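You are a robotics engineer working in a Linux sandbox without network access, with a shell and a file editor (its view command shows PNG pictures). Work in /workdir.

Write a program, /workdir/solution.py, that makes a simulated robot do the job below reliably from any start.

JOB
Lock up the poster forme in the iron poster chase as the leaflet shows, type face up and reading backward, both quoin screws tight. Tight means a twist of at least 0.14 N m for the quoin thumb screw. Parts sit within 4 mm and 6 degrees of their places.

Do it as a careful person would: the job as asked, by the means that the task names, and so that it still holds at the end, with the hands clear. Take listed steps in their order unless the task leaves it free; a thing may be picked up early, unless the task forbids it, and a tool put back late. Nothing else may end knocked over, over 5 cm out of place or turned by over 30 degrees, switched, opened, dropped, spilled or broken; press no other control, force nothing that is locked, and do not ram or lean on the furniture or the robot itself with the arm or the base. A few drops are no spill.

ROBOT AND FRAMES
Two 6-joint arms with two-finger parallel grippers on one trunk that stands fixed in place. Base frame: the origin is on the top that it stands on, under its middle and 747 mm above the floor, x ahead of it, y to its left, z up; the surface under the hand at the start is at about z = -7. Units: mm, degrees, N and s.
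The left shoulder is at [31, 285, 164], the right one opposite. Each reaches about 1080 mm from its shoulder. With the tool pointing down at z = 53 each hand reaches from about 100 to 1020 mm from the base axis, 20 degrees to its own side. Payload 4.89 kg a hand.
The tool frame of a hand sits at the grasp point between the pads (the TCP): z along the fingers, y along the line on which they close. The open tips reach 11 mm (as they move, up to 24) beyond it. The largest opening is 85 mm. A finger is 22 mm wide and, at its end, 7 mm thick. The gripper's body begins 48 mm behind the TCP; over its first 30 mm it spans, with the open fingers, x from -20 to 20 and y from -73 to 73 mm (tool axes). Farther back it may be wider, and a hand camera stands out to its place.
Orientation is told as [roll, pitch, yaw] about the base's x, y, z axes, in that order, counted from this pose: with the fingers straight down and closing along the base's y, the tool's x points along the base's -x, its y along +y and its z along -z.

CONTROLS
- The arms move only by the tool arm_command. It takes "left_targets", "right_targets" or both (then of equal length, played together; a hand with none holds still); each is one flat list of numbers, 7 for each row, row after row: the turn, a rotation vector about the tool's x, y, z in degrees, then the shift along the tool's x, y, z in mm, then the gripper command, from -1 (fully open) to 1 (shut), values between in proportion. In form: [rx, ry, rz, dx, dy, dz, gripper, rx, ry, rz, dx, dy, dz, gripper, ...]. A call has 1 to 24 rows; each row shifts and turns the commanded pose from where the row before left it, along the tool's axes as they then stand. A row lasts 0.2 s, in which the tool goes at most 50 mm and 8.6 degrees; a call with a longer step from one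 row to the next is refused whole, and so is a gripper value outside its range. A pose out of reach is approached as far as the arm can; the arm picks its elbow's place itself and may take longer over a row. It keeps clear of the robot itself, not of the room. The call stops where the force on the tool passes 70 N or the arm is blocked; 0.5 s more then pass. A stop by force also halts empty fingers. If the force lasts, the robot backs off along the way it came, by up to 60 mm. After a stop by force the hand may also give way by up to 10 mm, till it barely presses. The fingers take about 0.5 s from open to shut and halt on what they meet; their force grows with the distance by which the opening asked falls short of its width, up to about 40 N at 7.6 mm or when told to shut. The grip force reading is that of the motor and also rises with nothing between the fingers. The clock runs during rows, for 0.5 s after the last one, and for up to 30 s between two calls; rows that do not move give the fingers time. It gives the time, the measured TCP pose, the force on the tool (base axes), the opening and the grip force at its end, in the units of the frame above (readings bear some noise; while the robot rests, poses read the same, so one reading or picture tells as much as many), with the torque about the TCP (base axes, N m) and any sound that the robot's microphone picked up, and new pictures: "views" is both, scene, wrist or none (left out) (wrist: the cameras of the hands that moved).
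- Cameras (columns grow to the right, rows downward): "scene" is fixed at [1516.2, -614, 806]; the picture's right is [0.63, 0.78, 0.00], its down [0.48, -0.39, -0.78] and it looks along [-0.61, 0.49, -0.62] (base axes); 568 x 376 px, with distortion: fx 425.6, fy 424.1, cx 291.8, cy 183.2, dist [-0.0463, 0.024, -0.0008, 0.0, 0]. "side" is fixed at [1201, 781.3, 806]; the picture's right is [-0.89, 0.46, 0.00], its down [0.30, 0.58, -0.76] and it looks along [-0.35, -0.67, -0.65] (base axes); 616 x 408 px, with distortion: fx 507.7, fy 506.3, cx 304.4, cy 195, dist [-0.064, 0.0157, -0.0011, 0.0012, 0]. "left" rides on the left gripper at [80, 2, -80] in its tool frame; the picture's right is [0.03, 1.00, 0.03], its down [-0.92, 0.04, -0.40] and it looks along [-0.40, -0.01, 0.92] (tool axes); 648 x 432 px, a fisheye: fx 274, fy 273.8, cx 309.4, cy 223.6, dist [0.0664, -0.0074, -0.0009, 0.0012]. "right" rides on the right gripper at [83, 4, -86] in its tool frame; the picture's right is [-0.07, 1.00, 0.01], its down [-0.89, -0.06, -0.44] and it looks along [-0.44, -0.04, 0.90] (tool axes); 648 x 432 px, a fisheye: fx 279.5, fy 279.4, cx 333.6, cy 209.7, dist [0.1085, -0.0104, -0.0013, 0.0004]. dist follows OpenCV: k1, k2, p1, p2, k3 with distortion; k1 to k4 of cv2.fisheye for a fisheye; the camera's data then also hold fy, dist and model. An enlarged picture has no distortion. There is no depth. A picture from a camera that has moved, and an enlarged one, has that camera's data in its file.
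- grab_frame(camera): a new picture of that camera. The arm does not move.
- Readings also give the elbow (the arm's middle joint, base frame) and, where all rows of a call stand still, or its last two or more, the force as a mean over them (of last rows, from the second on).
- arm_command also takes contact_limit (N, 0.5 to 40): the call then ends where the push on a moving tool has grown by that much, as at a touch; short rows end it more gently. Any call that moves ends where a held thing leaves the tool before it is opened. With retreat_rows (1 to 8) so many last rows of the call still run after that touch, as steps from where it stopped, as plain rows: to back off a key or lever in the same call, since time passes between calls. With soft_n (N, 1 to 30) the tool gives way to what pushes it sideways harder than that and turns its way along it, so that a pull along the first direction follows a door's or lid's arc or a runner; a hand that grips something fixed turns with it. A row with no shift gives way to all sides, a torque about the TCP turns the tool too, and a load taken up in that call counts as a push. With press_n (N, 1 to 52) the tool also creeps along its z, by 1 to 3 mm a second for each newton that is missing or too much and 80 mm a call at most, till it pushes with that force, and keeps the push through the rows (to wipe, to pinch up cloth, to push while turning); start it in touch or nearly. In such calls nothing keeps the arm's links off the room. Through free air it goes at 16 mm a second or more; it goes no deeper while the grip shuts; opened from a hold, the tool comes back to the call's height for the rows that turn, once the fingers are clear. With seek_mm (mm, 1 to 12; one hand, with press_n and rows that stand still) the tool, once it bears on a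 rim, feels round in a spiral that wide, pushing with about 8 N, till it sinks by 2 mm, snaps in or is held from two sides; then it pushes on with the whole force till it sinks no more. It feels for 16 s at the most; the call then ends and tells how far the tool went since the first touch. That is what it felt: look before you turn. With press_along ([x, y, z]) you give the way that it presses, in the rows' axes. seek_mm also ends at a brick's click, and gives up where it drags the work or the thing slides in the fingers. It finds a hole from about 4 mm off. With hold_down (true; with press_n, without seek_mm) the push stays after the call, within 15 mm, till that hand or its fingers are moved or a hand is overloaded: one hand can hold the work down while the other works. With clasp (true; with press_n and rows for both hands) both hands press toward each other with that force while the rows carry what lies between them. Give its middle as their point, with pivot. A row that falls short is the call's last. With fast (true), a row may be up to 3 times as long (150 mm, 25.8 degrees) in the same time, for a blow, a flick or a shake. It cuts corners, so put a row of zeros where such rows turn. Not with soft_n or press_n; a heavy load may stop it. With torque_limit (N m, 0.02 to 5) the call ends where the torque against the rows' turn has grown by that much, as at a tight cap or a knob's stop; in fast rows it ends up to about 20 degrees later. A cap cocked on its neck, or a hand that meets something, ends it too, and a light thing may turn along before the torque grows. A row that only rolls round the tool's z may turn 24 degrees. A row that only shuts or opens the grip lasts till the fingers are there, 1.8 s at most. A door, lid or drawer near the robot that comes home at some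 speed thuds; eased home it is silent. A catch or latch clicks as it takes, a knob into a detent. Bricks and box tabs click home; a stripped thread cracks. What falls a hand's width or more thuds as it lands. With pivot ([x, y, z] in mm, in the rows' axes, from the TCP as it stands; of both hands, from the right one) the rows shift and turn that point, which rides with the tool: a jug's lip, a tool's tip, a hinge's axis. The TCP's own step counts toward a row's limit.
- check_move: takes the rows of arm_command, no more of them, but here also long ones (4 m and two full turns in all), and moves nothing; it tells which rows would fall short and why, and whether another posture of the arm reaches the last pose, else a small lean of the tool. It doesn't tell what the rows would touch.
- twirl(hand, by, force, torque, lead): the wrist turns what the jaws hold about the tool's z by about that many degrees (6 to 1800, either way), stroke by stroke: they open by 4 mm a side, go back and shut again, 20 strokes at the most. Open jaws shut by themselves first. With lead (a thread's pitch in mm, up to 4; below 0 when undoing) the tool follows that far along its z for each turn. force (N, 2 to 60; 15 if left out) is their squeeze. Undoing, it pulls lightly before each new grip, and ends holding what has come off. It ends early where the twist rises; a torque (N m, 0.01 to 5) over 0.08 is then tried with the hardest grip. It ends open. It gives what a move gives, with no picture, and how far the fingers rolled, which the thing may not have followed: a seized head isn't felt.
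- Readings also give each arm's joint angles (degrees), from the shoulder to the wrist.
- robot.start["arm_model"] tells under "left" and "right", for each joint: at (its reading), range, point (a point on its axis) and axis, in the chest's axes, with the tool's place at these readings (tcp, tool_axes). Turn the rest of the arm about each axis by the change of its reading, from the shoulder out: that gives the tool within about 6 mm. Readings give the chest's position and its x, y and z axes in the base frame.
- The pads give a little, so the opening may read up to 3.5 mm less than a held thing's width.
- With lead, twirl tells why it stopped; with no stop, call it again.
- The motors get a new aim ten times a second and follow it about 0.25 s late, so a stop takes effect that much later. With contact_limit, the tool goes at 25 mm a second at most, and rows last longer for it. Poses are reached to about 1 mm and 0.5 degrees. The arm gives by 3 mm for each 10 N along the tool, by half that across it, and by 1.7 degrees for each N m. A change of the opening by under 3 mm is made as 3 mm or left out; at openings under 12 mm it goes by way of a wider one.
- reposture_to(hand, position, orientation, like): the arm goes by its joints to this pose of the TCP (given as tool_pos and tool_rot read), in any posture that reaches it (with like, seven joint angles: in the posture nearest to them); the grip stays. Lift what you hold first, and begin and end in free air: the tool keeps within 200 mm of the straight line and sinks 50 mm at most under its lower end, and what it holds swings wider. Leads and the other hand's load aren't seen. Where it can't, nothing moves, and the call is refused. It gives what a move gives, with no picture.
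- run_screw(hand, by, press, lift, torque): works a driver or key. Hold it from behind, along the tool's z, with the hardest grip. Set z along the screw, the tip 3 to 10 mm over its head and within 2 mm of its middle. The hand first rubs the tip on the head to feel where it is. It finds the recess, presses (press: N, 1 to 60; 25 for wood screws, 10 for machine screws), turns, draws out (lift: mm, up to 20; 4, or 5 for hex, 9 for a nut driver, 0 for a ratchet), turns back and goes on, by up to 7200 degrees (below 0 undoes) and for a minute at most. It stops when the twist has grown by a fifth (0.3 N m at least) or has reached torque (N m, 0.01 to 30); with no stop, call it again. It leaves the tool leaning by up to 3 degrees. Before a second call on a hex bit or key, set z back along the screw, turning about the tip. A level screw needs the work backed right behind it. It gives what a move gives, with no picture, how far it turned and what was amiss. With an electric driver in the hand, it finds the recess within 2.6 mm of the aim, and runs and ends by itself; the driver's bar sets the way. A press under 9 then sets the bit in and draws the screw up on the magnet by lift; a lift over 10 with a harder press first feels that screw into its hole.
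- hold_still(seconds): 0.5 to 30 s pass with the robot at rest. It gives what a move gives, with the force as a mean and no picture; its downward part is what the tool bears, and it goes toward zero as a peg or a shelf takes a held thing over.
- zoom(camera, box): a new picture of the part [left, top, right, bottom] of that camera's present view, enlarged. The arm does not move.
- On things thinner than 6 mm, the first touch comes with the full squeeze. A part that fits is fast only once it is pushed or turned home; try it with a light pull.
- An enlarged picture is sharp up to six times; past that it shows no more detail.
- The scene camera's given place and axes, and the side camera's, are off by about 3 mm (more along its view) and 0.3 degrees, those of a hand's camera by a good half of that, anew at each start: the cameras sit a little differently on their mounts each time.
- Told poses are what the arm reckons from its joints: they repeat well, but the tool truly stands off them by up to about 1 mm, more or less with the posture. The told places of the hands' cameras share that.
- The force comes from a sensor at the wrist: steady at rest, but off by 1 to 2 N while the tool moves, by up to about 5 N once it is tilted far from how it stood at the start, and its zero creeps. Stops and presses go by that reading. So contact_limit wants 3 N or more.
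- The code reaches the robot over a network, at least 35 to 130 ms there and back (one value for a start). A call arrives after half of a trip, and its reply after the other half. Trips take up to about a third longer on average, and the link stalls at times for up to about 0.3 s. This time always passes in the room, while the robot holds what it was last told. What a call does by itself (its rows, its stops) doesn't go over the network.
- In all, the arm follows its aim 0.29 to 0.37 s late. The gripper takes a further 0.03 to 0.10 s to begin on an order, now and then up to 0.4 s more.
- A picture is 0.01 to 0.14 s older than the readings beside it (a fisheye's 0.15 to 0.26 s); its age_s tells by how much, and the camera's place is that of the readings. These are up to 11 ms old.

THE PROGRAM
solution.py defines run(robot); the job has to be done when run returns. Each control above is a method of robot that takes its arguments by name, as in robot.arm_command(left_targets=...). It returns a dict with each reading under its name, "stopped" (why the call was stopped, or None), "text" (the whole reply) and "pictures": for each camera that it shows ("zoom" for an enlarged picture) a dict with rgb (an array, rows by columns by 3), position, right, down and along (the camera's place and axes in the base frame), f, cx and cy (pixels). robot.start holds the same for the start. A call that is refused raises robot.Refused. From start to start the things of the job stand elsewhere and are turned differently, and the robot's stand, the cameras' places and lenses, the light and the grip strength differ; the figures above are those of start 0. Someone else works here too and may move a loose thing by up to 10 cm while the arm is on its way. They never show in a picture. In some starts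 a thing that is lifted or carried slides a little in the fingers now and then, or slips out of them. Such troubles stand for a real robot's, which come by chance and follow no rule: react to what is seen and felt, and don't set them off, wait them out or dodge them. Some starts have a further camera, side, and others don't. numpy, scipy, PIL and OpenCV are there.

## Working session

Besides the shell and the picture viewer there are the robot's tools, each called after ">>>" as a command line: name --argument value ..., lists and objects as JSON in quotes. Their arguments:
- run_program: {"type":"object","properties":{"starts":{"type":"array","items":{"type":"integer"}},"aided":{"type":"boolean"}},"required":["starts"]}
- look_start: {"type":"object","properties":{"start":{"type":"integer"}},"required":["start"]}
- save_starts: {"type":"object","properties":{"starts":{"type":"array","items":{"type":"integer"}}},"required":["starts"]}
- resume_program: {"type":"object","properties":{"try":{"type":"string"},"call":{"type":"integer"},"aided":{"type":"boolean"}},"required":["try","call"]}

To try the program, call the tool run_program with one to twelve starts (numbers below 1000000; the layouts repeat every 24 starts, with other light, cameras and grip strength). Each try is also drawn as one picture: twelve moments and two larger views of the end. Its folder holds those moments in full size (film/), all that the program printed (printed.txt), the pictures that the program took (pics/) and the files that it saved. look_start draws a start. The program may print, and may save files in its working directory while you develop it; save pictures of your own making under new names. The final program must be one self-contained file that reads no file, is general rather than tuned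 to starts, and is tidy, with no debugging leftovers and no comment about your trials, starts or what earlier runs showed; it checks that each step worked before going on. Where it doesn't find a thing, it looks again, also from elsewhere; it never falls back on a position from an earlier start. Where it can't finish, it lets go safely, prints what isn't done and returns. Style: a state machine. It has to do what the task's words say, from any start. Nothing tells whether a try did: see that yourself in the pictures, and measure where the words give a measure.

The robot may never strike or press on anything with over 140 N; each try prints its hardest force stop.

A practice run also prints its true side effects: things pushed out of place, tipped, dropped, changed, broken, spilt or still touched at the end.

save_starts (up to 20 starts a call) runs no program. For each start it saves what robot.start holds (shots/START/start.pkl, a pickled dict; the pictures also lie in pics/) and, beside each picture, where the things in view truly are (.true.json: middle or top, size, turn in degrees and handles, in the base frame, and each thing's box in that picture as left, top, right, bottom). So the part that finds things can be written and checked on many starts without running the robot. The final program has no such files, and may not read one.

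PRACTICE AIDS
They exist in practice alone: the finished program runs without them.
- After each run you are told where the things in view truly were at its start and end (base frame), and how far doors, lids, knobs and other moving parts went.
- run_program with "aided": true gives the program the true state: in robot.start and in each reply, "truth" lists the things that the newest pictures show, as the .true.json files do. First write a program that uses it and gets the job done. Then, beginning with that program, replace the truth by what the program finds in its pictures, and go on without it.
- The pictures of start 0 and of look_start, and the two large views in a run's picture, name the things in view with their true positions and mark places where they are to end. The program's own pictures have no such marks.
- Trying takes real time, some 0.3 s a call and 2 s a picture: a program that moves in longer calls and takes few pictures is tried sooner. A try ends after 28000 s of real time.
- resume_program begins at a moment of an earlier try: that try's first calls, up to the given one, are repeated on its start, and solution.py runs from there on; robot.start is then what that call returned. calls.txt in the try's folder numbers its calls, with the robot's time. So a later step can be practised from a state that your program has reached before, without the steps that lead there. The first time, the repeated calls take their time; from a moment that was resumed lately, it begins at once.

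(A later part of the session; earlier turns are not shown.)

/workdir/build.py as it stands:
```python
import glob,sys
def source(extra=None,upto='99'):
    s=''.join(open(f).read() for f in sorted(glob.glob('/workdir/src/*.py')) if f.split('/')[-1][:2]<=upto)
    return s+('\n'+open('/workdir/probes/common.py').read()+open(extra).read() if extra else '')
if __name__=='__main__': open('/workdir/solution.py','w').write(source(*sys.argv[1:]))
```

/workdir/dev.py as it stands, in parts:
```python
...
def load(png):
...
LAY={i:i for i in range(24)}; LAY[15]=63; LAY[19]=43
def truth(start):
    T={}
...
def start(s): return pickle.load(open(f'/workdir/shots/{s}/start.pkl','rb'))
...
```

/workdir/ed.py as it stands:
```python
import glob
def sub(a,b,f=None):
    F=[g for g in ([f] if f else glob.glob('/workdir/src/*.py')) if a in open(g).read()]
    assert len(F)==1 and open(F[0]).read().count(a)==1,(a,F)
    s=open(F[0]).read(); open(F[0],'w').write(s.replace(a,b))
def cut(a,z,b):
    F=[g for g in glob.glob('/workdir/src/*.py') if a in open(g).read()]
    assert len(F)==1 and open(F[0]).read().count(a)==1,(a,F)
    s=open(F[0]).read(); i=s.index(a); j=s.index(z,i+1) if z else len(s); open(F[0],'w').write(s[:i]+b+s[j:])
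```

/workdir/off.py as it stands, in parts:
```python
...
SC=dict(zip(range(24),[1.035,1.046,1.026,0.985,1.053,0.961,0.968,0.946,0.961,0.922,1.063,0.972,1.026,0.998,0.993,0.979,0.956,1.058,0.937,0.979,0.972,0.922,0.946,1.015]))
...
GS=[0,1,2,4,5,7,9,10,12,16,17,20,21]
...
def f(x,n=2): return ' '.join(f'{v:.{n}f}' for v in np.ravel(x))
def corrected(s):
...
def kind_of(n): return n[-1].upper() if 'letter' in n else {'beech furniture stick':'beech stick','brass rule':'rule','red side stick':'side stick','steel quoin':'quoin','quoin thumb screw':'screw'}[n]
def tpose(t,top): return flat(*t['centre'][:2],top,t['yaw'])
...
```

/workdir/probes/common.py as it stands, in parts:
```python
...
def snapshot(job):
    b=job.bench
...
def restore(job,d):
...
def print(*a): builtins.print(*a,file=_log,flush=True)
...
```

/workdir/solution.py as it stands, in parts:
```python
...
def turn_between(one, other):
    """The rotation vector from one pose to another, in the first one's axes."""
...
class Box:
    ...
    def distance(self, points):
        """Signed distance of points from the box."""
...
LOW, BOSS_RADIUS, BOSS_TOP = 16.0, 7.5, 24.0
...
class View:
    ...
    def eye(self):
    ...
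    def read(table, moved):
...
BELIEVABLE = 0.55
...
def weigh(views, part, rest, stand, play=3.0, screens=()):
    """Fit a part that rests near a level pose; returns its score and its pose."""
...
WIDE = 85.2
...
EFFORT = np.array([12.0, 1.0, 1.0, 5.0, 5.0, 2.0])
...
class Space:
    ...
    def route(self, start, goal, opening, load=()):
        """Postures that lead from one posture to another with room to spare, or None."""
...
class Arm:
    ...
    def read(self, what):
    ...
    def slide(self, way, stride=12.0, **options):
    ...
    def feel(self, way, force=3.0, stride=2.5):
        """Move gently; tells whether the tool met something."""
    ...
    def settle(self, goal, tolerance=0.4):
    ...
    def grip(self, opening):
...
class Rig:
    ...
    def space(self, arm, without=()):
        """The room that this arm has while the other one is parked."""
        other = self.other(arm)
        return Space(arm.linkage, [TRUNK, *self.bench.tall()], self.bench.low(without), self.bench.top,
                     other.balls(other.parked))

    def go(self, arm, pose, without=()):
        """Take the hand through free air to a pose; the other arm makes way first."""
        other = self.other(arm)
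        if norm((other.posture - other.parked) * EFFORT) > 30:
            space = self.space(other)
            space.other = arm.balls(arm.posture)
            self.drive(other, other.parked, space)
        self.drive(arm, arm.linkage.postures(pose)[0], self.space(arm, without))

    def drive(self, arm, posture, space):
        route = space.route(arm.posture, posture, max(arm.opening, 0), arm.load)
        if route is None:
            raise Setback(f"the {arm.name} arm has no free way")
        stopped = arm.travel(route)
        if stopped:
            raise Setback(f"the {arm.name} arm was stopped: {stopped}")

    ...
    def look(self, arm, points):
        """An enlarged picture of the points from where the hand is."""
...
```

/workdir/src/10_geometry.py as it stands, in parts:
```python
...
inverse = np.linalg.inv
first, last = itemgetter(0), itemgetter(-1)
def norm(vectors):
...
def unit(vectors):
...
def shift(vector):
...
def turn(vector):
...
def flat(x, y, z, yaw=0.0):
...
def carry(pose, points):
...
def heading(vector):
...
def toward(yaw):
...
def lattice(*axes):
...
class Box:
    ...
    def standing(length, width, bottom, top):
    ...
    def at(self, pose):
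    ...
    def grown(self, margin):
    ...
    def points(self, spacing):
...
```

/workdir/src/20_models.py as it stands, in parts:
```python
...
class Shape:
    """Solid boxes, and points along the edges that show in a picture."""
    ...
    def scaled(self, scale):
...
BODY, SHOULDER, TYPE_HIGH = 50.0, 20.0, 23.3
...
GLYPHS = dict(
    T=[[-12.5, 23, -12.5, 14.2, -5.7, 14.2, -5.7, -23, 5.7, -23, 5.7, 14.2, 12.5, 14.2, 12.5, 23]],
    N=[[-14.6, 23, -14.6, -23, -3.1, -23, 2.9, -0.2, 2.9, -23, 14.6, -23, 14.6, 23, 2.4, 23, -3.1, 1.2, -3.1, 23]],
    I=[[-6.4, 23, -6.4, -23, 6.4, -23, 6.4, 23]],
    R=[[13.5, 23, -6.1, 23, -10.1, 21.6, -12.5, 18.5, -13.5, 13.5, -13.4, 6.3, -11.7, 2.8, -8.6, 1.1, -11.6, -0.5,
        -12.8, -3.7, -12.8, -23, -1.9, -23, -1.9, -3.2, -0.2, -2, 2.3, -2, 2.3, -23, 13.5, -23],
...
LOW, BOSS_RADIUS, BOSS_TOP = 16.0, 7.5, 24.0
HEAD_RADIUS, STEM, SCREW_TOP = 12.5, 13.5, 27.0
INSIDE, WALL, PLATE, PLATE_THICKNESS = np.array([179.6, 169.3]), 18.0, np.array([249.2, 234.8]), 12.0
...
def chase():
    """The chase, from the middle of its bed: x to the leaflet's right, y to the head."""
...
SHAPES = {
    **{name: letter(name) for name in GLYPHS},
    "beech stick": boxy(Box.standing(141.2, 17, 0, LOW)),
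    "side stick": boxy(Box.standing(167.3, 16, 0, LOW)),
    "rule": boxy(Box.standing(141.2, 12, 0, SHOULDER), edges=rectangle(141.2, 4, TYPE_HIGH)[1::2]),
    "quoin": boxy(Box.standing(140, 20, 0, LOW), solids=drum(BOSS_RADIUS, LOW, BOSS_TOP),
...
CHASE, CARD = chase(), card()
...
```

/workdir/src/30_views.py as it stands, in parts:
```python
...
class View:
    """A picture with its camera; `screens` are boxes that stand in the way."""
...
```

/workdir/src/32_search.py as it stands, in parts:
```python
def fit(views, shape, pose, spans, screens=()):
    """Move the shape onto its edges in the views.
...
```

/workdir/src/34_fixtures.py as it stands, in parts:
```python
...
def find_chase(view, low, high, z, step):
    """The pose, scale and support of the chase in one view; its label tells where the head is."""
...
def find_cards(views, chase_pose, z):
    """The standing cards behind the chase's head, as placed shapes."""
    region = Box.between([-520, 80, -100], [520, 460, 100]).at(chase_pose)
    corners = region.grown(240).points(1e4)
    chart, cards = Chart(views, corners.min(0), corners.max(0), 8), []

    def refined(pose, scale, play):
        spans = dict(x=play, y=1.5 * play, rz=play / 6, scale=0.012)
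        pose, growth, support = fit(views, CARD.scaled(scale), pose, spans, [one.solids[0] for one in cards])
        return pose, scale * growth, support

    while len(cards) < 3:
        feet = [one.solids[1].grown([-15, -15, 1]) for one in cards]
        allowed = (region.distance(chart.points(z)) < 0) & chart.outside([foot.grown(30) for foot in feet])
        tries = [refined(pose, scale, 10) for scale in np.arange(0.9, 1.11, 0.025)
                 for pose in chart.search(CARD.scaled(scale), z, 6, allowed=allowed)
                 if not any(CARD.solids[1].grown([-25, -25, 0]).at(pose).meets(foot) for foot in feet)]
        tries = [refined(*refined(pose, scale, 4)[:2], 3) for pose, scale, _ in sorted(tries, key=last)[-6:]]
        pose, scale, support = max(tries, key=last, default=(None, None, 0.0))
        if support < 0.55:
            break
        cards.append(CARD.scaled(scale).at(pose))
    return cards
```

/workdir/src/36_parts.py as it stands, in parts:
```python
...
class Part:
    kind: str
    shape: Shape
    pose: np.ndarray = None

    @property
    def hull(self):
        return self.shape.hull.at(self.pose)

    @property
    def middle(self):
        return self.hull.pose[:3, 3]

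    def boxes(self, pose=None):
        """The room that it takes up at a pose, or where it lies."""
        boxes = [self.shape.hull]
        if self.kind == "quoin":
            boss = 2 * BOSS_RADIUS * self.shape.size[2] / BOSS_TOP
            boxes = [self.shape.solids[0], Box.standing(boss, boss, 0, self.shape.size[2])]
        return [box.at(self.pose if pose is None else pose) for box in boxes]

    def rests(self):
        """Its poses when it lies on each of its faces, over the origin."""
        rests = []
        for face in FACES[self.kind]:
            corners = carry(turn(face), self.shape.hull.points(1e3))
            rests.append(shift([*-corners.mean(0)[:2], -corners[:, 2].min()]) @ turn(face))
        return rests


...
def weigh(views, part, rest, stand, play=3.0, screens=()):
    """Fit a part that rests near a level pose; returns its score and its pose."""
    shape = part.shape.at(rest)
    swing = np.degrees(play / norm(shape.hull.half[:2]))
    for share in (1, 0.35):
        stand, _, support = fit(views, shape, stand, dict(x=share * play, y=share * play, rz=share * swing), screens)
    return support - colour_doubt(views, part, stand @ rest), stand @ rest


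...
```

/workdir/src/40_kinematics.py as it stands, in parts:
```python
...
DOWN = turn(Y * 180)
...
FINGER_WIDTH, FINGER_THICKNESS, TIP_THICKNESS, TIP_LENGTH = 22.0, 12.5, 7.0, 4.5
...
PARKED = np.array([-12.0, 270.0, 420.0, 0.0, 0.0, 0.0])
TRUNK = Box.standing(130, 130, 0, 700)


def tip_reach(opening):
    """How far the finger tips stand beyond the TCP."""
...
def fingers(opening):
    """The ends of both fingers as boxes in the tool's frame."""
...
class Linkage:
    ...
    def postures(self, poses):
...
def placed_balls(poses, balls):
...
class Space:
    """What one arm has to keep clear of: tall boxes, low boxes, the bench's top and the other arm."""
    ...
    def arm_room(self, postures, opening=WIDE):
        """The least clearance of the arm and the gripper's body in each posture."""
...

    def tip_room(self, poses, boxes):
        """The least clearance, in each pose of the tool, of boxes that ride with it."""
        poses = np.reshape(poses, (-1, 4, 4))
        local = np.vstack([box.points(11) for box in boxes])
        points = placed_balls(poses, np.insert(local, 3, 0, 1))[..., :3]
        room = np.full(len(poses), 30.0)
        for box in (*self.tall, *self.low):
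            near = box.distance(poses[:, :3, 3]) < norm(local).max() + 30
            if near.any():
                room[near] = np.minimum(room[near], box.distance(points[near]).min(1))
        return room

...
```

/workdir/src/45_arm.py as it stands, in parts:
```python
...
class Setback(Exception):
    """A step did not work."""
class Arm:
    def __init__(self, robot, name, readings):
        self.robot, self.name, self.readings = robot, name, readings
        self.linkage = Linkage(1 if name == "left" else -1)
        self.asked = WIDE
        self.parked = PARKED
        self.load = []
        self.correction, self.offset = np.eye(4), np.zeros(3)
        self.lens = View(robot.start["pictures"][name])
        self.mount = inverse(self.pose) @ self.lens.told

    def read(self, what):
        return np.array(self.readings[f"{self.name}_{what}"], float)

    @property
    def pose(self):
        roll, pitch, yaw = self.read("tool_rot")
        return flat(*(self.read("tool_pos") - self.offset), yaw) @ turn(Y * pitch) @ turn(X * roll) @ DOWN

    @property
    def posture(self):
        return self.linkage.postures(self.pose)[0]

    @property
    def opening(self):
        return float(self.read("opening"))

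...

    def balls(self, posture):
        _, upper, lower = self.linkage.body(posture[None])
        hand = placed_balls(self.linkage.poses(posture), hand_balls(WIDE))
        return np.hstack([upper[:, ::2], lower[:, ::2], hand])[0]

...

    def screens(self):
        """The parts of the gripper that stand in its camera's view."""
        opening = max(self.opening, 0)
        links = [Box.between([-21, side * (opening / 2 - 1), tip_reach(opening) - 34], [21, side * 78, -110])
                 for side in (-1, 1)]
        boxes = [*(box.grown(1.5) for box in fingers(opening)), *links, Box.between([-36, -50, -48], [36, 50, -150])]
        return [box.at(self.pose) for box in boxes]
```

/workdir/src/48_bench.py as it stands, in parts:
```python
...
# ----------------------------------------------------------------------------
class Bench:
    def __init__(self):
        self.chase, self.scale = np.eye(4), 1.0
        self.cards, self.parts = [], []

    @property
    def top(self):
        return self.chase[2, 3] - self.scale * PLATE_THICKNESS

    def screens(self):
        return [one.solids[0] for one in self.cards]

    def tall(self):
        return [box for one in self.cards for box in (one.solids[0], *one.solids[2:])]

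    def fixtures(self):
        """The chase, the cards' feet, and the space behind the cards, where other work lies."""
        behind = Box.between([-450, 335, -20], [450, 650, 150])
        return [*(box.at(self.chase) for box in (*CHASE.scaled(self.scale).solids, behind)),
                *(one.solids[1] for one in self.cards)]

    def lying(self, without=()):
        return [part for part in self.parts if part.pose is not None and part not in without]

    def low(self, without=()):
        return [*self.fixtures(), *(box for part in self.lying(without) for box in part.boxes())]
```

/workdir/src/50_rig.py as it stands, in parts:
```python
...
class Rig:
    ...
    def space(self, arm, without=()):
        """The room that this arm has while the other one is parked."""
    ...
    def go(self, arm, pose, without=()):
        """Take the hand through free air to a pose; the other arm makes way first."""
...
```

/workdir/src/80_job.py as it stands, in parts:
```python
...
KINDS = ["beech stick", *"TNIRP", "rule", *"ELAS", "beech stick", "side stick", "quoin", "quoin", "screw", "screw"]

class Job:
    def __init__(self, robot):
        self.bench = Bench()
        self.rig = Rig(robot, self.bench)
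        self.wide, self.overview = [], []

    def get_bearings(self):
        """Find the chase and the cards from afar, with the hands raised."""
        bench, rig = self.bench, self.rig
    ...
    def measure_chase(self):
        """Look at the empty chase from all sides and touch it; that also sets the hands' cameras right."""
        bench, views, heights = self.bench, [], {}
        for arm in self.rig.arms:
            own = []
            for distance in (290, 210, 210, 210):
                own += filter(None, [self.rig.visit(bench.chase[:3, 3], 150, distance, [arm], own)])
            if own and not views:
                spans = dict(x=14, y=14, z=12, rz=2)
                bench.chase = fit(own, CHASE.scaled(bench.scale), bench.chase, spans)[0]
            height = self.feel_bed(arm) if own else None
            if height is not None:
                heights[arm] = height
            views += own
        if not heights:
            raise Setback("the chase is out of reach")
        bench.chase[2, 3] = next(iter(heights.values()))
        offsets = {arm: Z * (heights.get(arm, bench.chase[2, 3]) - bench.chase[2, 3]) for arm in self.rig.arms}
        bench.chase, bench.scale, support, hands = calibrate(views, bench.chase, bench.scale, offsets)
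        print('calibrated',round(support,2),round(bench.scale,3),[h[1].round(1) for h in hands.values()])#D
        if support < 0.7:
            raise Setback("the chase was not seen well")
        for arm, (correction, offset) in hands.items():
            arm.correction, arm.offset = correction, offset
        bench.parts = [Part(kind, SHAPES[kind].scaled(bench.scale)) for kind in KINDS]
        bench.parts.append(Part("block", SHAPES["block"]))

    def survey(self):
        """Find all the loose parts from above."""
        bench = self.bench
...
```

```bash
cd /workdir && cat > mkworlds.py <<'EOF'
from off import *
from multiprocessing import Pool
cv2.setNumThreads(1)
CH=pickle.load(open('ch.pkl','rb')); PP=pickle.load(open('parts.pkl','rb'))
def one(s):
    if s in GS:
        G,T,k,top=corrected(s); V=G['fixed']+G['cards']; parts=[p for p in PP[s] if p[1] is not None]
    else:
        V=[View(p) for p in start(LAY[s])['pictures'].values()]; k=SC[s]; parts=[]
        top=np.mean([t['centre'][2] for t in truth(s) if 'letter' in t['name']])-11.65*k
        T,_,sup=find_chase(View(start(LAY[s])['pictures']['scene']),(100,-800),(1200,800),top+12*k,5)
    for t in truth(s):
        if not any(n==kind_of(t['name']) and norm(p[:2,3]-t['centre'][:2])<20 for n,p in parts): parts.append((kind_of(t['name']),tpose(t,top)))
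    C=find_cards(V,T,top); out=[]
    for n in KINDS+['block']:
        i=next((i for i,p in enumerate(parts) if p[0]==n),None); out.append((n,None if i is None else parts.pop(i)[1]))
    print(s,f([*T[:3,3],heading(T[:,0]),k*100],0),[f([*carry(inverse(T),c.solids[1].pose[:3,3])[:2],heading((inverse(T)@c.solids[1].pose)[:,0]),c.solids[1].half[1]*2],0) for c in C])
    return dict(chase=T,scale=k,cards=[([(x.pose,x.half) for x in c.solids],c.edges) for c in C],parts=out,arms=[])
with Pool(2) as P: pickle.dump(P.map(one,range(24),1),open('worlds.pkl','wb'))
EOF
python mkworlds.py | sort -n
cat >> off.py <<'EOF'
class Fake:
    class Refused(Exception): pass
    def __init__(s,d): s.start=d
def world(s,d=None):
    d=d or pickle.load(open('/workdir/worlds.pkl','rb'))[s]; job=Job(Fake(start(LAY[s%24]))); b=job.bench
    b.chase,b.scale=d['chase'],d['scale']; b.cards=[Shape([Box(*x) for x in s],e) for s,e in d['cards']]
    b.parts=[Part(k,SHAPES[k].scaled(1 if k=='block' else b.scale),p) for k,p in d['parts']]
    return job
EOF
cat > t.py <<'EOF'
from off import *
for s in range(24):
    job=world(s); b=job.bench; k=b.scale; out=[]
    for name,x,y,z,w in (('head',-19,60,26,17),('P',36,26,24,50),('red',62,0,48,16),('fq',-19,-73,41,15),('sq',78,0,41,15),('fs',-19,-73,50,25),('ss',78,0,50,25)):
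        r=[]
        for arm in job.rig.arms:
            sp=job.rig.space(arm); yaws=(0,180) if name in('head','P') else (90,270) if name=='red' else range(0,360,15)
            R=sp.arm_room(arm.linkage.postures([b.chase@flat(k*x,k*y,z,a)@DOWN for a in yaws]),w); r.append(f'{max(R.max(),-99):3.0f}'+(f'({(R>3).sum()*15:3d})' if name in('fs','ss') else ''))
        out.append(name+' '+'/'.join(r))
    print(f'{s:2d}',' '.join(out))
EOF
python t.py
```

```text
0 785 -46 5 96 103 ['239 229 -90 435', '-235 240 89 435']
2 784 -125 2 83 103 ['240 229 -90 403', '-223 232 87 403']
4 757 -93 3 86 105 ['238 229 -90 434', '-246 243 89 431']
6 757 52 2 88 97 ['-239 235 90 443', '243 225 -90 438']
8 781 -17 5 92 96 ['238 230 -91 437', '-284 244 88 442']
11 774 -116 2 89 97 ['-256 234 91 433', '245 220 -91 436']
14 754 -52 7 88 99 ['-225 235 91 444', '239 230 -90 444']
16 764 -21 9 89 95 ['238 229 -90 395', '-265 248 89 395', '-106 -8 -90 454']
17 745 -117 3 90 106 ['239 229 -90 415', '-241 237 90 417']
19 757 -95 10 88 98 ['238 227 -90 420', '-258 242 92 419']
21 785 73 6 92 92 ['238 229 -90 438', '-240 237 90 439']
23 758 -37 11 87 101 ['239 223 -90 424', '-218 240 90 426']
 0 head  20/-16 P   7/ 13 red  38/ 35 fq  29/-99 sq  36/ 32 fs  32(330)/-99(  0) ss  39(345)/ 38(330)
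 1 head  31/-16 P  14/ 14 red  43/ 39 fq  47/-99 sq  41/ 36 fs  56(345)/-99(  0) ss  45(330)/ 42(330)
 2 head  32/ -4 P  30/ 11 red  54/ 29 fq  48/-99 sq  48/ 26 fs  57(345)/-99(  0) ss  55(330)/ 33(345)
 3 head  32/ -3 P  33/  9 red  54/ 28 fq  48/-99 sq  48/ 24 fs  57(345)/-99(  0) ss  56(330)/ 31(345)
 4 head  31/-23 P  14/  4 red  42/ 26 fq  47/-99 sq  41/ 22 fs  56(345)/-99(  0) ss  43(330)/ 28(345)
 5 head  33/  0 P  32/ 18 red  46/ 49 fq  21/ 22 sq  33/ 44 fs  23(330)/ 27(345) ss  36(345)/ 50(345)
 6 head  33/-23 P  26/  2 red  32/ 28 fq  17/ 22 sq  17/ 22 fs  19(330)/ 28(345) ss  20(345)/ 28(345)
 7 head  33/-15 P  22/  1 red  45/ 21 fq  49/-99 sq  43/ 17 fs  58(345)/-99(  0) ss  46(330)/ 24(345)
 8 head  29/-13 P  17/  8 red  44/ 30 fq  24/-99 sq  37/ 26 fs  27(345)/-99(  0) ss  41(330)/ 32(345)
 9 head  33/  6 P  33/-32 red  55/-13 fq  49/ 20 sq  49/-20 fs  58(330)/ 24(330) ss  58(345)/-11(  0)
10 head  31/ -0 P  33/ 16 red  53/ 49 fq  47/  7 sq  47/ 44 fs  56(330)/ 11(345) ss  56(345)/ 51(345)
11 head  28/-22 P   7/ -4 red  33/ 16 fq  48/-99 sq  31/ 13 fs  57(345)/-99(  0) ss  34(345)/ 20(330)
12 head  32/-19 P  25/  8 red  46/ 34 fq  25/  9 sq  33/ 29 fs  27(330)/ 15(345) ss  36(345)/ 35(345)
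13 head  32/-11 P  24/ 11 red  48/ 32 fq  34/-99 sq  47/ 28 fs  38(345)/-99(  0) ss  49(330)/ 34(345)
14 head  31/-20 P  15/  2 red  40/ 24 fq  48/-99 sq  40/ 19 fs  57(345)/-99(  0) ss  42(345)/ 26(345)
15 head  32/  2 P  27/ 26 red  54/ 54 fq  48/ 31 sq  48/ 48 fs  57(345)/ 36(345) ss  55(330)/ 57(345)
16 head -15/-15 P -40/-40 red -38/-38 fq -35/-35 sq -41/-41 fs -31(  0)/-31(  0) ss -37(  0)/-37(  0)
17 head  31/-11 P  15/ 17 red  46/ 44 fq  47/-99 sq  44/ 41 fs  56(345)/-99(  0) ss  48(345)/ 47(330)
18 head  33/ -6 P  33/  5 red  55/ 28 fq  48/-21 sq  49/ 23 fs  51(330)/-99(  0) ss  53(345)/ 30(345)
19 head  32/-15 P  17/ 12 red  43/ 33 fq  48/-99 sq  41/ 30 fs  57(345)/-99(  0) ss  44(330)/ 36(330)
20 head  33/ -9 P  33/  9 red  45/ 32 fq  26/-11 sq  31/ 27 fs  28(330)/-99(  0) ss  34(345)/ 34(345)
21 head  33/-20 P  15/  4 red -21/ 28 fq -99/ 14 sq -99/ 22 fs -99(  0)/ 20(345) ss -99(  0)/ 29(345)
22 head  33/  8 P  32/ 24 red  55/ 43 fq  49/-99 sq  49/ 41 fs  58(345)/-99(  0) ss  58(345)/ 48(330)
23 head  32/-22 P  20/  6 red  44/ 32 fq  48/-15 sq  41/ 27 fs  57(345)/-11(  0) ss  45(345)/ 34(345)
```

```bash
cd /workdir && python - <<'EOF'
from ed import *
sub("    while len(cards) < 3:\n        feet = [one.solids[1].grown([-15, -15, 1]) for one in cards]\n","    while len(cards) < 2:\n        feet = [box.grown([-15, -15, 3]) for box in (CHASE.hull.at(chase_pose), *(one.solids[1] for one in cards))]\n")
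sub("CHASE.hull.at(chase_pose)","CHASE.solids[-1].at(chase_pose)")
sub("        feet = [box.grown([-15, -15, 3]) for box in (CHASE.solids[-1].at(chase_pose), *(one.solids[1] for one in cards))]\n","        feet = [CHASE.solids[-1].at(chase_pose), *(one.solids[1] for one in cards)]\n        feet = [foot.grown([-15, -15, 3]) for foot in feet]\n")
sub("        room = np.full(len(poses), 30.0)\n","        room = np.minimum(points[..., 2].min(1) - self.floor, 30)\n")
sub("        self.load = []\n","        self.held, self.hold = None, None\n")
sub('''    def balls(self, posture):''','''    @property
    def load(self):
        return self.held.boxes(self.hold) if self.held else []

    def balls(self, posture):''')
sub('''        stand, _, support = fit(views, shape, stand, dict(x=share * play, y=share * play, rz=share * swing), screens)
''','''        spans = dict(x=share * play, y=share * play, rz=share * swing)
        if part.kind == "screw" and abs(rest[2, 2]) > 0.5:
            del spans["rz"]
        stand, _, support = fit(views, shape, stand, spans, screens)
''')
sub('''    pose: np.ndarray = None

''','''    pose: np.ndarray = None
    place: np.ndarray = None

''')
sub('''    def screens(self):
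        return [one.solids[0]''','''    def lay_out(self):
        """List the parts in the leaflet's order, each with its place in the chase."""
        self.parts = []
        (left, head), rows = self.scale * INSIDE / 2 * [-1, 1], []

        def add(kind, x, y, z=0.0, yaw=0.0):
            self.parts.append(Part(kind, SHAPES[kind].scaled(self.scale), place=self.chase @ flat(x, y, z, yaw)))

        for row in FORME:
            right = left
            for kind in row:
                width, depth, _ = self.scale * SHAPES[kind].size + PLAY
                rows.append((kind, right + width / 2, head - depth / 2))
                right += width
            head -= depth
        right = left + self.scale * SHAPES["rule"].size[0] + 4 * PLAY
        stick, quoin = (self.scale * SHAPES[kind].size[1] for kind in ("side stick", "quoin"))
        bosses = [(rows[-1][1] + 1.2, (head + depth - self.scale * INSIDE[1] / 2) / 2), ((right + stick - left) / 2, 0)]
        for entry in rows[:-1]:
            add(*entry)
        add("side stick", right + stick / 2, 0, yaw=90)
        add("quoin", *bosses[0])
        add("quoin", *bosses[1], yaw=90)
        for boss in bosses:
            add("screw", *boss, self.scale * BOSS_TOP)
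        self.parts.append(Part("block", SHAPES["block"]))

    def screens(self):
        return [one.solids[0]''')
sub('''class Bench:''','''FORME = [["beech stick"], "TNIRP", ["rule"], "ELAS", ["beech stick"], ["quoin"]]
PLAY = 0.1


class Bench:''')
cut("KINDS = ","class Job","")
cut("        bench.parts = [Part(kind, SHAPES[kind].scaled(bench.scale))","\n    def survey","        bench.lay_out()\n")
for g in ('off.py','probes/common.py'):
    sub("    b.parts=[Part(k,SHAPES[k].scaled(1 if k=='block' else b.scale),p) for k,p in d['parts']]\n","    b.cards=b.cards[:2]; b.lay_out()\n    for p,(k,q) in zip(b.parts,d['parts']): p.pose=q\n",g)
EOF
cat > src/60_grasps.py <<'EOF'

# ----------------------------------------------------------------------------
# Choosing grasps, and where to put a part down to take it anew
# ----------------------------------------------------------------------------
HOVER, PAD_DEPTH, FINGER_GAP, SHALLOW = 40.0, 9.0, 16.0, 6.5


@dataclass(eq=False)
class Grasp:
    """The tool's pose in a part's frame when the jaws are shut on it."""
    pose: np.ndarray
    width: float
    cost: float


def bite(width, tip, tilt=0.0, flip=0.0):
    """The tool over the origin, closing along y, with its lowest corner at the height `tip`."""
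    angle = np.radians(abs(tilt))
    height = tip + PAD_DEPTH * np.cos(angle) + FINGER_WIDTH / 2 * np.sin(angle)
    return shift(Z * height) @ turn(Y * tilt) @ turn(Z * flip) @ DOWN @ shift(Z * (PAD_DEPTH - tip_reach(width)))


def carrying_grasps(part, rest):
    """All the ways to take a part that lies on one of its faces."""
    box, grasps = part.shape.solids[0], []
    if part.kind == "screw":
        box = Box(box.pose, np.append(part.shape.hull.half[:2], box.half[2]))
    size, middle = np.abs(rest[:3, :3] @ (2 * box.half)), carry(rest, box.pose[:3, 3])
    standing_screw = part.kind == "screw" and abs(rest[2, 2]) > 0.5
    tips = [max(2.5, middle[2] - 9)] if standing_screw else [2.5, 6.0]
    for yaw in range(0, 180, 30) if standing_screw else (0, 90):
        length, width = size[1::-1] if yaw == 90 else size[:2]
        endwise = abs(toward(yaw + 90) @ rest[:3, 2]) > 0.5
        if width > 60 or (endwise and part.kind == "screw"):
            continue
        offsets = np.linspace(-1, 1, 7) * (length / 2 - 10) if length > 60 else [0] if length < 28 else [0, -8, 8]
        for offset, tilt, flip, tip in itertools.product(offsets, range(-55, 56, 11), (0, 180), tips):
            if not (endwise and part.kind == "quoin" and abs(offset) < 25):
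                pose = inverse(rest) @ flat(*middle[:2], 0, yaw) @ shift(X * offset) @ bite(width, tip, tilt, flip)
                grasps.append(Grasp(pose, width, abs(tilt) / 2 + abs(offset) + 8 * (tip - tips[0])))
    return grasps


@dataclass
class Setting:
    """How a part goes into the chase: the grasps that suit, and the poses at which it is let go."""
    grasps: list
    poses: list
    along: np.ndarray = None
    across: np.ndarray = None
    drop: float = 0.0

    @staticmethod
    def of(part, bench):
        """Most parts are slid `along` their row in the jaws, a finger's room off, and then pushed `across` it."""
        (length, width, height), scale = 2 * part.shape.solids[0].half, bench.scale
        tilts, offsets, yaws, spins, tip = (0, -9, 9, -18, 18, -27, 27), (0, -12, 12), (0,), (0, 180), 2.5
        along, across, drop, start = -part.place[:3, 0], part.place[:3, 1], 0.0, [2.5, -FINGER_GAP, 0]
        if part.kind in GLYPHS:
            offsets, spins = (0, -5, 5), (0, 180) if part.kind == "I" else (0,)
        elif part.kind == "quoin":
            width, tip, along, across, start = 2 * scale * BOSS_RADIUS, height + 1.2, None, None, 0 * X
            tilts, offsets, yaws = (0, -6, 6), (0,), (0, 90)
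        elif part.kind == "screw":
            width, tip, along, across, start = 2 * scale * HEAD_RADIUS, scale * STEM + 2.5, None, None, 0 * X
            tilts, offsets, yaws, spins = (0,), (0,), range(0, 180, 30), range(0, 360, 45)
        elif part.kind != "rule" and part is not bench.parts[0]:
            tip = height - SHALLOW
            drop = scale * TYPE_HIGH + 1.2 - tip
            start = [0, -2.5, drop]
        grasps = [Grasp(turn(Z * yaw) @ shift(X * offset) @ bite(width, tip, tilt, flip), width,
                        abs(tilt) + abs(offset) + yaw / 6 * (part.kind == "quoin"))
                  for yaw, offset, tilt, flip in itertools.product(yaws, offsets, tilts, (0, 180))]
        return Setting(grasps, [part.place @ flat(*start, spin) for spin in spins], along, across, drop)


@dataclass
class Move:
    """One hand takes a part to a pose; with a setting, that pose is in the chase."""
    arm: Arm
    part: Part
    grasp: Grasp
    goal: np.ndarray
    setting: Setting = None


class Planner:
    def __init__(self, rig):
        self.rig, self.bench = rig, rig.bench

    def costs(self, arm, part, poses, grasps, spare=6.0, margin=6.0):
        """For each pose of the part and each grasp, how awkward it is; infinite where it can't be."""
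        space, table = self.rig.space(arm, [part]), np.full((len(poses), len(grasps)), np.inf)
        for width in {grasp.width for grasp in grasps}:
            which = [index for index, grasp in enumerate(grasps) if grasp.width == width]
            tools = (np.array(poses)[:, None] @ np.array([grasps[index].pose for index in which])).reshape(-1, 4, 4)
            postures, costs = arm.linkage.postures(tools), np.full(len(tools), np.inf)
            room = space.arm_room(postures, width + 16)
            free = room > margin
            room[free] = np.minimum(room[free], space.arm_room(postures[free] + [0, 0, HOVER, 0, 0, 0], width + 35))
            free = room > margin
            if free.any():
                space.floor -= 10
                tips = space.tip_room(tools[free], [*fingers(width), *fingers(width + spare)])
                space.floor += 10
                lowest = tools[free, 2] @ np.insert(fingers(width)[0].points(1e3), 3, 1, 1).T
                tips[lowest.min(1) < space.floor + 1.5] = 0
                strain = 2 * np.maximum(18 - room[free], 0) + 3 * np.maximum(5 - tips, 0)
                costs[free] = np.where(tips > 0.2, strain + np.abs(postures[free, 5]) / 30, np.inf)
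            table[:, which] = costs.reshape(len(poses), -1)
        return table + [grasp.cost for grasp in grasps]

    def holds(self, part, poses, grasps, spare=6.0):
        """Each way to hold the part at one of the poses, as cost, arm, grasp and pose, the best first."""
        found = []
        for arm in self.rig.arms:
            table = self.costs(arm, part, poses, grasps, spare)
            found += [(column.min(), arm, grasp, poses[column.argmin()])
                      for grasp, column in zip(grasps, table.T) if column.min() < np.inf]
        return sorted(found, key=first)

    def best_holds(self, part, poses, holds):
        """For each pose, the least cost among the holds, and which hold has it."""
        table = np.full((len(poses), len(holds)), np.inf)
        for arm in self.rig.arms:
            which = [index for index, hold in enumerate(holds) if hold[1] is arm]
            if which and len(poses):
                table[:, which] = self.costs(arm, part, poses, [holds[index][2] for index in which], 14, 10)
        table += [hold[0] for hold in holds]
        return table.min(1), table.argmin(1)

    def stages(self, part, rest, toward_point):
        """Free poses on the bench for a part on one face, those on its way first."""
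        bench = self.bench
        spots = carry(bench.chase, lattice(np.arange(-520, 521, 26), np.arange(-260, 201, 26), [0]).reshape(-1, 3))
        poses = np.array([turn(Z * yaw) for yaw in range(0, 360, 15)]) @ rest
        poses = (np.array([flat(x, y, bench.top, heading(bench.chase[:, 0])) for x, y, _ in spots])[:, None] @ poses)
        poses = poses.reshape(-1, 4, 4)
        outline = np.insert(part.shape.hull.points(25), 3, 0, 1)
        poses = poses[bench.supports(placed_balls(poses, outline)[..., :3]).all(1)]
        space = Space(None, [TRUNK, *BASES, *bench.tall()], bench.low([part]), bench.top - 30, None)
        poses = poses[space.tip_room(poses, [part.shape.hull], 14) > 9]
        middles = poses[:, :3, 3]
        detour = norm(middles - part.middle) + 1.3 * norm(middles - toward_point)
        return poses[np.argsort(detour + 60 * np.random.default_rng().random(len(poses)))]

    def next_move(self, part):
        """The move that brings a part nearer to its place, or None if no hand can take it."""
        setting = Setting.of(part, self.bench)
        ends = self.holds(part, setting.poses, setting.grasps, 3.5)
        if not ends:
            raise Setback(f"no hand can get the {part.kind} to its place")
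        starts = self.holds(part, [part.pose], setting.grasps) if part.pose[2, 2] > 0.99 else []
        direct = [(start[0] + end[0], *end[1:]) for start in starts for end in ends if start[1:3] == end[1:3]]
        if direct:
            _, arm, grasp, goal = min(direct, key=first)
            return Move(arm, part, grasp, goal, setting)
        starts = self.holds(part, [part.pose], carrying_grasps(part, part.rest))
        if not starts:
            return None
        starts, ends, fallback = thinned(starts, 30), thinned(ends, 12), None
        for rest in part.rests():
            stages = self.stages(part, rest, part.place[:3, 3])
            for index in range(0, len(stages), 200):
                batch = stages[index:index + 200]
                there, which = self.best_holds(part, batch, starts)
                batch, there, which = (values[there < np.inf] for values in (batch, there, which))
                if len(batch):
                    onward = self.best_holds(part, batch, ends)[0]
                    best = np.argmin(there + np.minimum(onward, 1e3))
                    move = Move(starts[which[best]][1], part, starts[which[best]][2], batch[best])
                    if onward[best] < np.inf:
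                        return move
                    fallback = fallback or move
            if fallback:
                return fallback
        return None


def thinned(ranked, count):
    """The best few of a ranked list, and a sample of the rest."""
    return [ranked[index] for index in np.unique(np.geomspace(1, len(ranked), count).astype(int)) - 1]

EOF
python - <<'EOF'
import sys; sys.path.insert(0,'/workdir')
from ed import *
sub("def tip_room(self, poses, boxes):","def tip_room(self, poses, boxes, spacing=11):")
sub("box.points(11) for box in boxes","box.points(spacing) for box in boxes")
sub("TRUNK = Box.standing(130, 130, 0, 700)\n","TRUNK = Box.standing(130, 130, 0, 700)\nBASES = [Box.standing(200, 200, -15, 100).at(shift([60, y, 0])) for y in (-420, 420)]\n")
sub('''    def boxes(self, pose=None):''','''    @property
    def rest(self):
        return max(self.rests(), key=lambda rest: rest[2, :3] @ self.pose[2, :3])

    def boxes(self, pose=None):''')
sub('''    def lying(self, without=()):''','''    def note_extent(self):
        """The bench's top reaches at least as far as things have been seen to lie on it."""
        boxes = [CHASE.solids[-1].at(self.chase), *(one.solids[1] for one in self.cards)]
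        corners = [box.points(1e4)[:, :2] for box in (*boxes, *(part.hull for part in self.lying()))]
        self.extent = cv2.convexHull(np.float32(np.vstack([self.extent, *corners])))[:, 0]

    def supports(self, points):
        """Which points are known to lie over the bench."""
        inward = unit(np.roll(self.extent, -1, 0) - self.extent)[:, ::-1] * [-1, 1]
        return (points[..., :2] @ inward.T - (self.extent * inward).sum(1) > -15).all(-1)

    def lying(self, without=()):''')
sub("        self.cards, self.parts = [], []\n","        self.cards, self.parts = [], []\n        self.extent = np.empty((0, 2))\n")
for g in ('off.py','probes/common.py'): sub("p.pose=q\n","p.pose=q\n    b.note_extent()\n",g)
EOF
cat > t_plan.py <<'EOF'
from off import *
from multiprocessing import Pool
cv2.setNumThreads(1)
def one(s):
    job=world(s); b=job.bench; P=Planner(job.rig); out=[]; t0=time.time()
    for p in b.parts[:-1]:
        txt=''
        for _ in range(4):
            if p.pose is None: txt+='?'; break
            try: m=P.next_move(p)
            except Setback: txt+='END!'; break
            if m is None: txt+='RAKE'; break
            txt+=m.arm.name[0]
            if m.setting: break
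            p.pose=m.goal
        else: txt+='LOOP!'
        p.pose=p.place
        if txt!='r': out.append(p.kind[:5]+':'+txt)
    print(s,f(time.time()-t0,0),' '.join(out),flush=True)
with Pool(2) as P: P.map(one,[int(a) for a in sys.argv[1:]] or range(24),1)
EOF
OMP_NUM_THREADS=1 python t_plan.py 2>&1 | sort -n | tail -30
```

```text
0 22 beech:RAKE I:RAKE R:RAKE P:RAKE rule:l E:rr beech:l side :l quoin:l screw:lr screw:llllLOOP!
1 5 A:rr quoin:lr quoin:RAKE screw:l
2 4 rule:lr S:rr side :lr quoin:RAKE screw:lr screw:l
3 3 beech:l A:rr beech:lr quoin:RAKE screw:lr screw:?
4 5 L:RAKE beech:lr side :ll quoin:ll screw:lr screw:l
5 5 beech:l rule:rl E:RAKE A:RAKE S:rr beech:l side :ll quoin:ll screw:l screw:ll
6 6 beech:lr R:RAKE rule:RAKE E:rr beech:ll side :RAKE quoin:RAKE screw:ll screw:?
7 7 beech:llr P:rr rule:lr L:rr side :l quoin:RAKE quoin:RAKE screw:lr screw:l
8 30 beech:llllLOOP! T:rr N:RAKE S:RAKE beech:l side :rl quoin:RAKE quoin:ll screw:lrr screw:?
9 1 quoin:RAKE
10 4 beech:l rule:rr beech:l side :ll quoin:ll screw:rr screw:l
11 6 beech:lr I:RAKE L:rr beech:rr side :ll quoin:lr screw:lr screw:?
12 4 beech:l T:RAKE P:rr rule:RAKE E:RAKE beech:l quoin:ll quoin:RAKE screw:ll screw:?
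13 10 beech:ll rule:l E:rr beech:rr side :ll quoin:lr screw:?
14 5 beech:RAKE rule:lr E:rr S:rr beech:l side :rr quoin:RAKE screw:lr screw:?
15 3 beech:l rule:l side :rr quoin:l screw:ll screw:?
16 6 beech:rl N:RAKE I:rr rule:l beech:l side :rl quoin:ll screw:lr screw:l
17 2 beech:RAKE beech:RAKE side :RAKE quoin:l screw:lr screw:ll
18 3 rule:l beech:RAKE side :rl quoin:lr screw:RAKE screw:?
19 4 beech:RAKE I:RAKE R:rr quoin:lr screw:lr screw:?
20 7 beech:RAKE R:RAKE rule:RAKE A:RAKE beech:l side :ll quoin:l screw:lr screw:l
21 12 beech:llllLOOP! I:RAKE P:RAKE rule:l L:rr S:RAKE beech:RAKE side :ll quoin:l quoin:rl screw:l screw:l
22 5 beech:l P:rr rule:ll S:rr beech:RAKE side :l quoin:lr screw:lr screw:?
23 5 beech:RAKE rule:ll beech:l side :rr quoin:lr screw:rr screw:?
```

```bash
cd /workdir && cat > src/70_skills.py <<'EOF'

# ----------------------------------------------------------------------------
# Handling a part: taking it, putting it down, pushing it home
# ----------------------------------------------------------------------------
class Hands:
    def __init__(self, rig, planner):
        self.rig, self.planner, self.bench = rig, planner, rig.bench

    def look_at(self, arm, part, play=5.0):
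        """Find a part closely from where the hand is; if it isn't where it was, it is forgotten."""
        view = self.rig.look(arm, part.hull.grown(2 * play + 6).points(1e3))
        if not self.bench.confirm([view], part, play):
            raise Setback(f"the {part.kind} is not where it was")

    def pick(self, arm, part, grasp):
        self.rig.go(arm, shift(Z * HOVER) @ part.pose @ grasp.pose, min(grasp.width + 35, WIDE))
        self.look_at(arm, part)
        spare = next((spare for spare in (18, 12, 8, 5)
                      if self.planner.costs(arm, part, [part.pose], [grasp], spare + 1, 2)[0, 0] < np.inf), None)
        if spare is None:
            raise Setback(f"there is no room round the {part.kind}")
        tool = part.pose @ grasp.pose
        arm.asked = grasp.width + spare
        arm.settle(shift(Z * (part.hull.points(1e3)[:, 2].max() - self.bench.top + 6)) @ tool, 0.7)
        if arm.feel(tool[:3, 3] - arm.pose[:3, 3], 5, 4):
            raise Setback(f"the fingers met something beside the {part.kind}")
        arm.grip(grasp.width + 3)
        arm.grip(grasp.width - 10)
        print('  grip',f([grasp.width,arm.opening,arm.read('finger_force')]),'err',f(arm.pose[:3,3]-tool[:3,3]),'F',f(arm.force))#D
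        if not -4.5 < arm.opening - grasp.width < 2:
            raise Setback(f"the jaws did not shut on the {part.kind}")
        arm.held, arm.hold, arm.gripped = part, inverse(arm.pose) @ part.pose, arm.opening
        arm.slide(Z * HOVER, 14)
        print('  lifted F',f(arm.force),f(arm.read('moment'),3))#D
        self.study_hold(arm)

    def study_hold(self, arm):
        """See how the part lies in the jaws."""
        part, pads = arm.held, shift(Z * (tip_reach(arm.opening) - PAD_DEPTH))
        if arm.opening < arm.gripped - 3:
            raise Setback(f"the {part.kind} has slipped out of the jaws")
        view = self.rig.look(arm, part.shape.hull.grown(10).at(arm.pose @ arm.hold).points(1e3))
        before=arm.hold#D
        for spans in (dict(x=7, z=6, ry=7), dict(x=1.5, z=1.5, ry=1.5, rz=2), dict(y=0.7, rx=1.5, rz=0.7)):
            moved, _, support = fit([view], part.shape.at(inverse(pads) @ arm.hold), arm.pose @ pads, spans)
            arm.hold = inverse(arm.pose) @ moved @ inverse(pads) @ arm.hold
        d=inverse(pads)@arm.hold@inverse(before)@pads; print('  hold',f(d[:3,3]),'r',f(turn_between(np.eye(4),d)),f(support,2))#D
        if support < 0.4:
            raise Setback(f"the {part.kind} lies askew in the jaws")

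    def let_go(self, arm, spare=5.0):
        part, arm.held = arm.held, None
        part.pose = self.bench.settled(part, arm.pose @ arm.hold)
        arm.grip(arm.opening + spare)
        arm.slide(Z * HOVER, 10)

    def carry_over(self, move, height):
        """Bring the held part to a height over its goal, allowing for how it lies in the jaws."""
        arm, above = move.arm, shift(Z * height) @ move.goal
        self.rig.go(arm, above @ inverse(arm.hold))
        self.study_hold(arm)
        arm.settle(above @ inverse(arm.hold))

    def lower(self, arm, goal):
        """Lower the held part until it bears; returns how far it stayed over its goal."""
        def height():
            return (arm.pose @ arm.hold)[2, 3] - goal[2, 3]

        if not arm.feel(Z * min(3 - height(), 0), 4, 4):
            arm.feel(Z * -(height() + 3), 3, 1.2)
        print('  lowered',f(height()),'off',f(carry(inverse(goal),(arm.pose@arm.hold)[:3,3])),'F',f(arm.force))#D
        return height()

    def put_aside(self, move):
        self.carry_over(move, HOVER)
        if self.lower(move.arm, move.goal) > 5:
            raise Setback(f"something is in the way of the {move.part.kind}")
        self.let_go(move.arm, 12)

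    def put_in(self, move):
        arm, setting = move.arm, move.setting
        self.carry_over(move, HOVER - setting.drop)
        if setting.drop:
            blocked = arm.feel((move.goal @ inverse(arm.hold) - arm.pose)[:3, 3], 3)
        else:
            blocked = self.lower(arm, move.goal) > 3
        if blocked:
            raise Setback(f"the {move.part.kind} does not go down into the chase")
        if setting.along is not None and not setting.drop:
            arm.slide(Z * 1.0)
            arm.feel(setting.along * 5, 3, 1.0)
            print('  slid',f(carry(inverse(move.part.place),(arm.pose@arm.hold)[:3,3])),'F',f(arm.force))#D
        self.let_go(arm)
        self.look_at(arm, move.part, 3)

    def push(self, part, way):
        """Push a part in the chase until it bears."""
        arm, pose, opening, length = self.planner.push(part, way)
        self.rig.go(arm, shift(Z * HOVER) @ pose, opening)
        arm.settle(shift(Z * 24) @ pose, 0.6)
        if arm.feel(pose[:3, 3] - arm.pose[:3, 3], 4, 3):
            raise Setback(f"the fingers met something behind the {part.kind}")
        start = arm.pose
        touched = arm.feel(way * (length + 3), 6, 1.6)
        print('  pushed',touched,'open',opening,f([length,way@(arm.pose-start)[:3,3]]),'F',f(arm.force))#D
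        part.pose = shift(way * (way @ (part.place - part.pose)[:3, 3])) @ part.pose
        arm.slide(way * -1.5)
        arm.slide(Z * HOVER)
        arm.grip(60)
        self.look_at(arm, part, 3)

EOF
python - <<'EOF'
import sys; sys.path.insert(0,'/workdir')
from ed import *
sub('''    def go(self, arm, pose, without=()):
        """Take the hand through free air to a pose; the other arm makes way first."""
''','''    def go(self, arm, pose, opening=None):
        """Take the hand through free air to a pose; the other arm makes way first."""
        arm.asked = arm.asked if opening is None else opening
''')
sub("self.drive(arm, arm.linkage.postures(pose)[0], self.space(arm, without))","self.drive(arm, arm.linkage.postures(pose)[0], self.space(arm))")
sub("self.bench.low(without), self.bench.top,","self.bench.low([arm.held, *without]), self.bench.top,")
sub("space.route(arm.posture, posture, max(arm.opening, 0), arm.load)","space.route(arm.posture, posture, max(arm.opening, arm.asked), arm.load)")
sub("self.held, self.hold = None, None","self.held, self.hold, self.gripped = None, None, 0.0")
sub('''    def lying(self, without=()):''','''    def settled(self, part, pose):
        """The pose in which a part comes to lie when it is let go just over the bench or the bed."""
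        part = Part(part.kind, part.shape, pose)
        inside = (np.abs(carry(inverse(self.chase), part.middle)[:2]) < self.scale * INSIDE / 2).all()
        stand = pose @ inverse(part.rest)
        return flat(*part.middle[:2], self.chase[2, 3] if inside else self.top, heading(stand[:, 0])) @ part.rest

    def confirm(self, views, part, play):
        """Refine a part's pose by the views, or forget it if they don't bear it out."""
        rest = part.rest
        near = [box.grown(-0.7) for box in self.low([part]) if box.distance(part.middle) < 110]
        score, pose = weigh(views, part, rest, part.pose @ inverse(rest), play, near)
        print('  see',part.kind,f(score,2),'moved',f((pose-part.pose)[:2,3]),f(turn_between(part.pose,pose)[2]),'at',f(carry(inverse(part.place),pose[:3,3])[:2]) if part.place is not None else '')#D
        part.last_seen, part.pose = part.middle, pose if score > BELIEVABLE - 0.1 else None
        return part.pose is not None

    def lying(self, without=()):''')
sub("    place: np.ndarray = None\n","    place: np.ndarray = None\n    last_seen: np.ndarray = None\n")
sub('''

def thinned(''','''
    def push(self, part, way):
        """The best way to push a part in the chase home: arm, first pose, opening and length of the stroke."""
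        bench, offers = self.bench, []
        bed, wall, body = bench.chase[2, 3], bench.scale * LOW, part.shape.solids[0].at(part.pose)
        behind = body.pose[:3, 3] - way * ((body.points(1e3) - body.pose[:3, 3]) @ way).max()
        length = way @ (part.place[:3, 3] - behind) - np.abs(way @ part.place[:3, :3]) @ body.half + 2
        styles = [(90, opening, tip, cost) for opening in (0, 32)
                  for tip, cost in ((2.5, 10), (wall - 3.2, 20), (wall + 1.2, 25)) if tip < 2 * body.half[2] - 2]
        styles += [(0, 50, 2.0, 0)] * (part.kind not in GLYPHS)
        for (yaw, opening, tip, cost), tilt, flip in itertools.product(styles, range(-24, 25, 8), (0, 180)):
            pose = flat(*behind[:2], bed, heading(way) + yaw) @ bite(opening, tip, tilt, flip)
            points = carry(pose, np.vstack([box.points(2) for box in fingers(opening)]))
            front = ((points[points[:, 2] < bed + part.shape.size[2]] - behind) @ way).max()
            poses = np.array([shift(way * (share * (length - 2) - front - 2)) @ pose for share in (0, 0.5, 1)])
            for arm in self.rig.arms:
                space = self.rig.space(arm, [part])
                room = space.arm_room(arm.linkage.postures([*poses, shift(Z * HOVER) @ poses[0]]), 60).min()
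                tips = space.tip_room(poses, fingers(opening)).min() if room > 5 else 0
                if tips > 0.8:
                    strain = cost + opening / 20 + abs(tilt) + 2 * max(15 - room, 0)
                    strain += norm((arm.linkage.postures(pose)[0] - arm.posture) * EFFORT) / 100
                    offers.append((strain, arm, poses[0], opening, length))
        if not offers:
            raise Setback(f"there is no room to push the {part.kind}")
        return min(offers, key=first)[1:]


def thinned(''')
EOF
cat > build.py <<'EOF'
import glob,sys,pickle,base64
def source(extra=None,state=None):
    s=''.join(open(f).read() for f in sorted(glob.glob('/workdir/src/*.py')))
    if extra=='final': return ''.join(l for l in s.splitlines(True) if not l.rstrip().endswith('#D'))
    if state:
        f,*n=state.split(':'); d=pickle.load(open(f,'rb')); d=d[int(n[0])] if n else d
        s+='\nSTATE=%r\n'%pickle.dumps({k:v for k,v in d.items() if k not in('wide','overview')})
    return s+('\n'+open('/workdir/probes/common.py').read()+open(extra).read() if extra else '')
if __name__=='__main__': open('/workdir/solution.py','w').write(source(*sys.argv[1:]))
EOF
cat > probes/p1.py <<'EOF'
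def main(robot):
    job=Job(robot); restore(job,pickle.loads(STATE)); b=job.bench; P=Planner(job.rig); H=Hands(job.rig,P); S={}
    for i,p in enumerate(b.parts[:13]):
        S[i]=snapshot(job); pickle.dump(S,open('S.pkl','wb'))
        if norm((p.pose-p.place)[:3,3])<5: continue
        while True:
            m=P.next_move(p); print(i,p.kind,m.arm.name,m.grasp.cost,m.setting is not None,m.arm.readings['t'])
            H.pick(m.arm,p,m.grasp)
            if m.setting: break
            H.put_aside(m)
        H.put_in(m)
        if p.kind!='side stick': H.push(p,m.setting.across)
    S[13]=snapshot(job); pickle.dump(S,open('S.pkl','wb'))
EOF
cat >> probes/common.py <<'EOF'
if 'STATE' in globals():
    _init=Job.__init__
    def _resumed(self,robot):
        pics={}
        for c in ('scene','left','right'): pics.update(robot.grab_frame(camera=c)['pictures'])
        robot.start={**robot.hold_still(seconds=0.5),'pictures':pics}; _init(self,robot)
    Job.__init__=_resumed
EOF
python build.py probes/p1.py runs/017_start9/world.pkl; python -m pyflakes solution.py 2>/dev/null | head; cat > t.py <<'EOF'
from off import *
job=world(9,pickle.load(open('runs/017_start9/world.pkl','rb'))); b=job.bench; P=Planner(job.rig)
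for p in b.parts[:13]:
    m=P.next_move(p); p.pose=b.settled(p,m.goal@shift(-2.5*X*np.sign(m.goal[:3,0]@p.place[:3,0])*(not m.setting.drop))); t0=time.time()
    a,T,o,L=P.push(p,m.setting.across); print(p.kind,a.name,f(carry(inverse(b.chase),carry(T,Z*tip_reach(o))),1),o,f([L,time.time()-t0],1)); p.pose=p.place
EOF
python t.py
```

```text
beech stick right -17.7 33.4 2.0 50 18.0 0.4
T right -69.4 -14.4 2.5 0 18.0 0.5
N right -40.6 -14.4 2.5 0 18.0 0.5
I right -17.4 -14.4 2.5 0 18.0 0.5
R right 4.8 -14.4 2.5 0 18.0 0.5
P right 33.0 -14.4 2.5 0 18.0 0.5
rule right -17.7 -24.0 2.0 50 18.0 0.6
E left -67.4 -71.8 16.0 0 18.0 0.5
L left -37.0 -71.8 16.0 0 18.0 0.5
A right -4.2 -71.8 16.0 0 18.0 0.5
S right 30.3 -71.8 16.0 0 18.0 0.5
beech stick right -17.7 -90.1 2.5 32 4.5 0.4
side stick right 95.6 0.0 2.5 32 4.5 0.5
```

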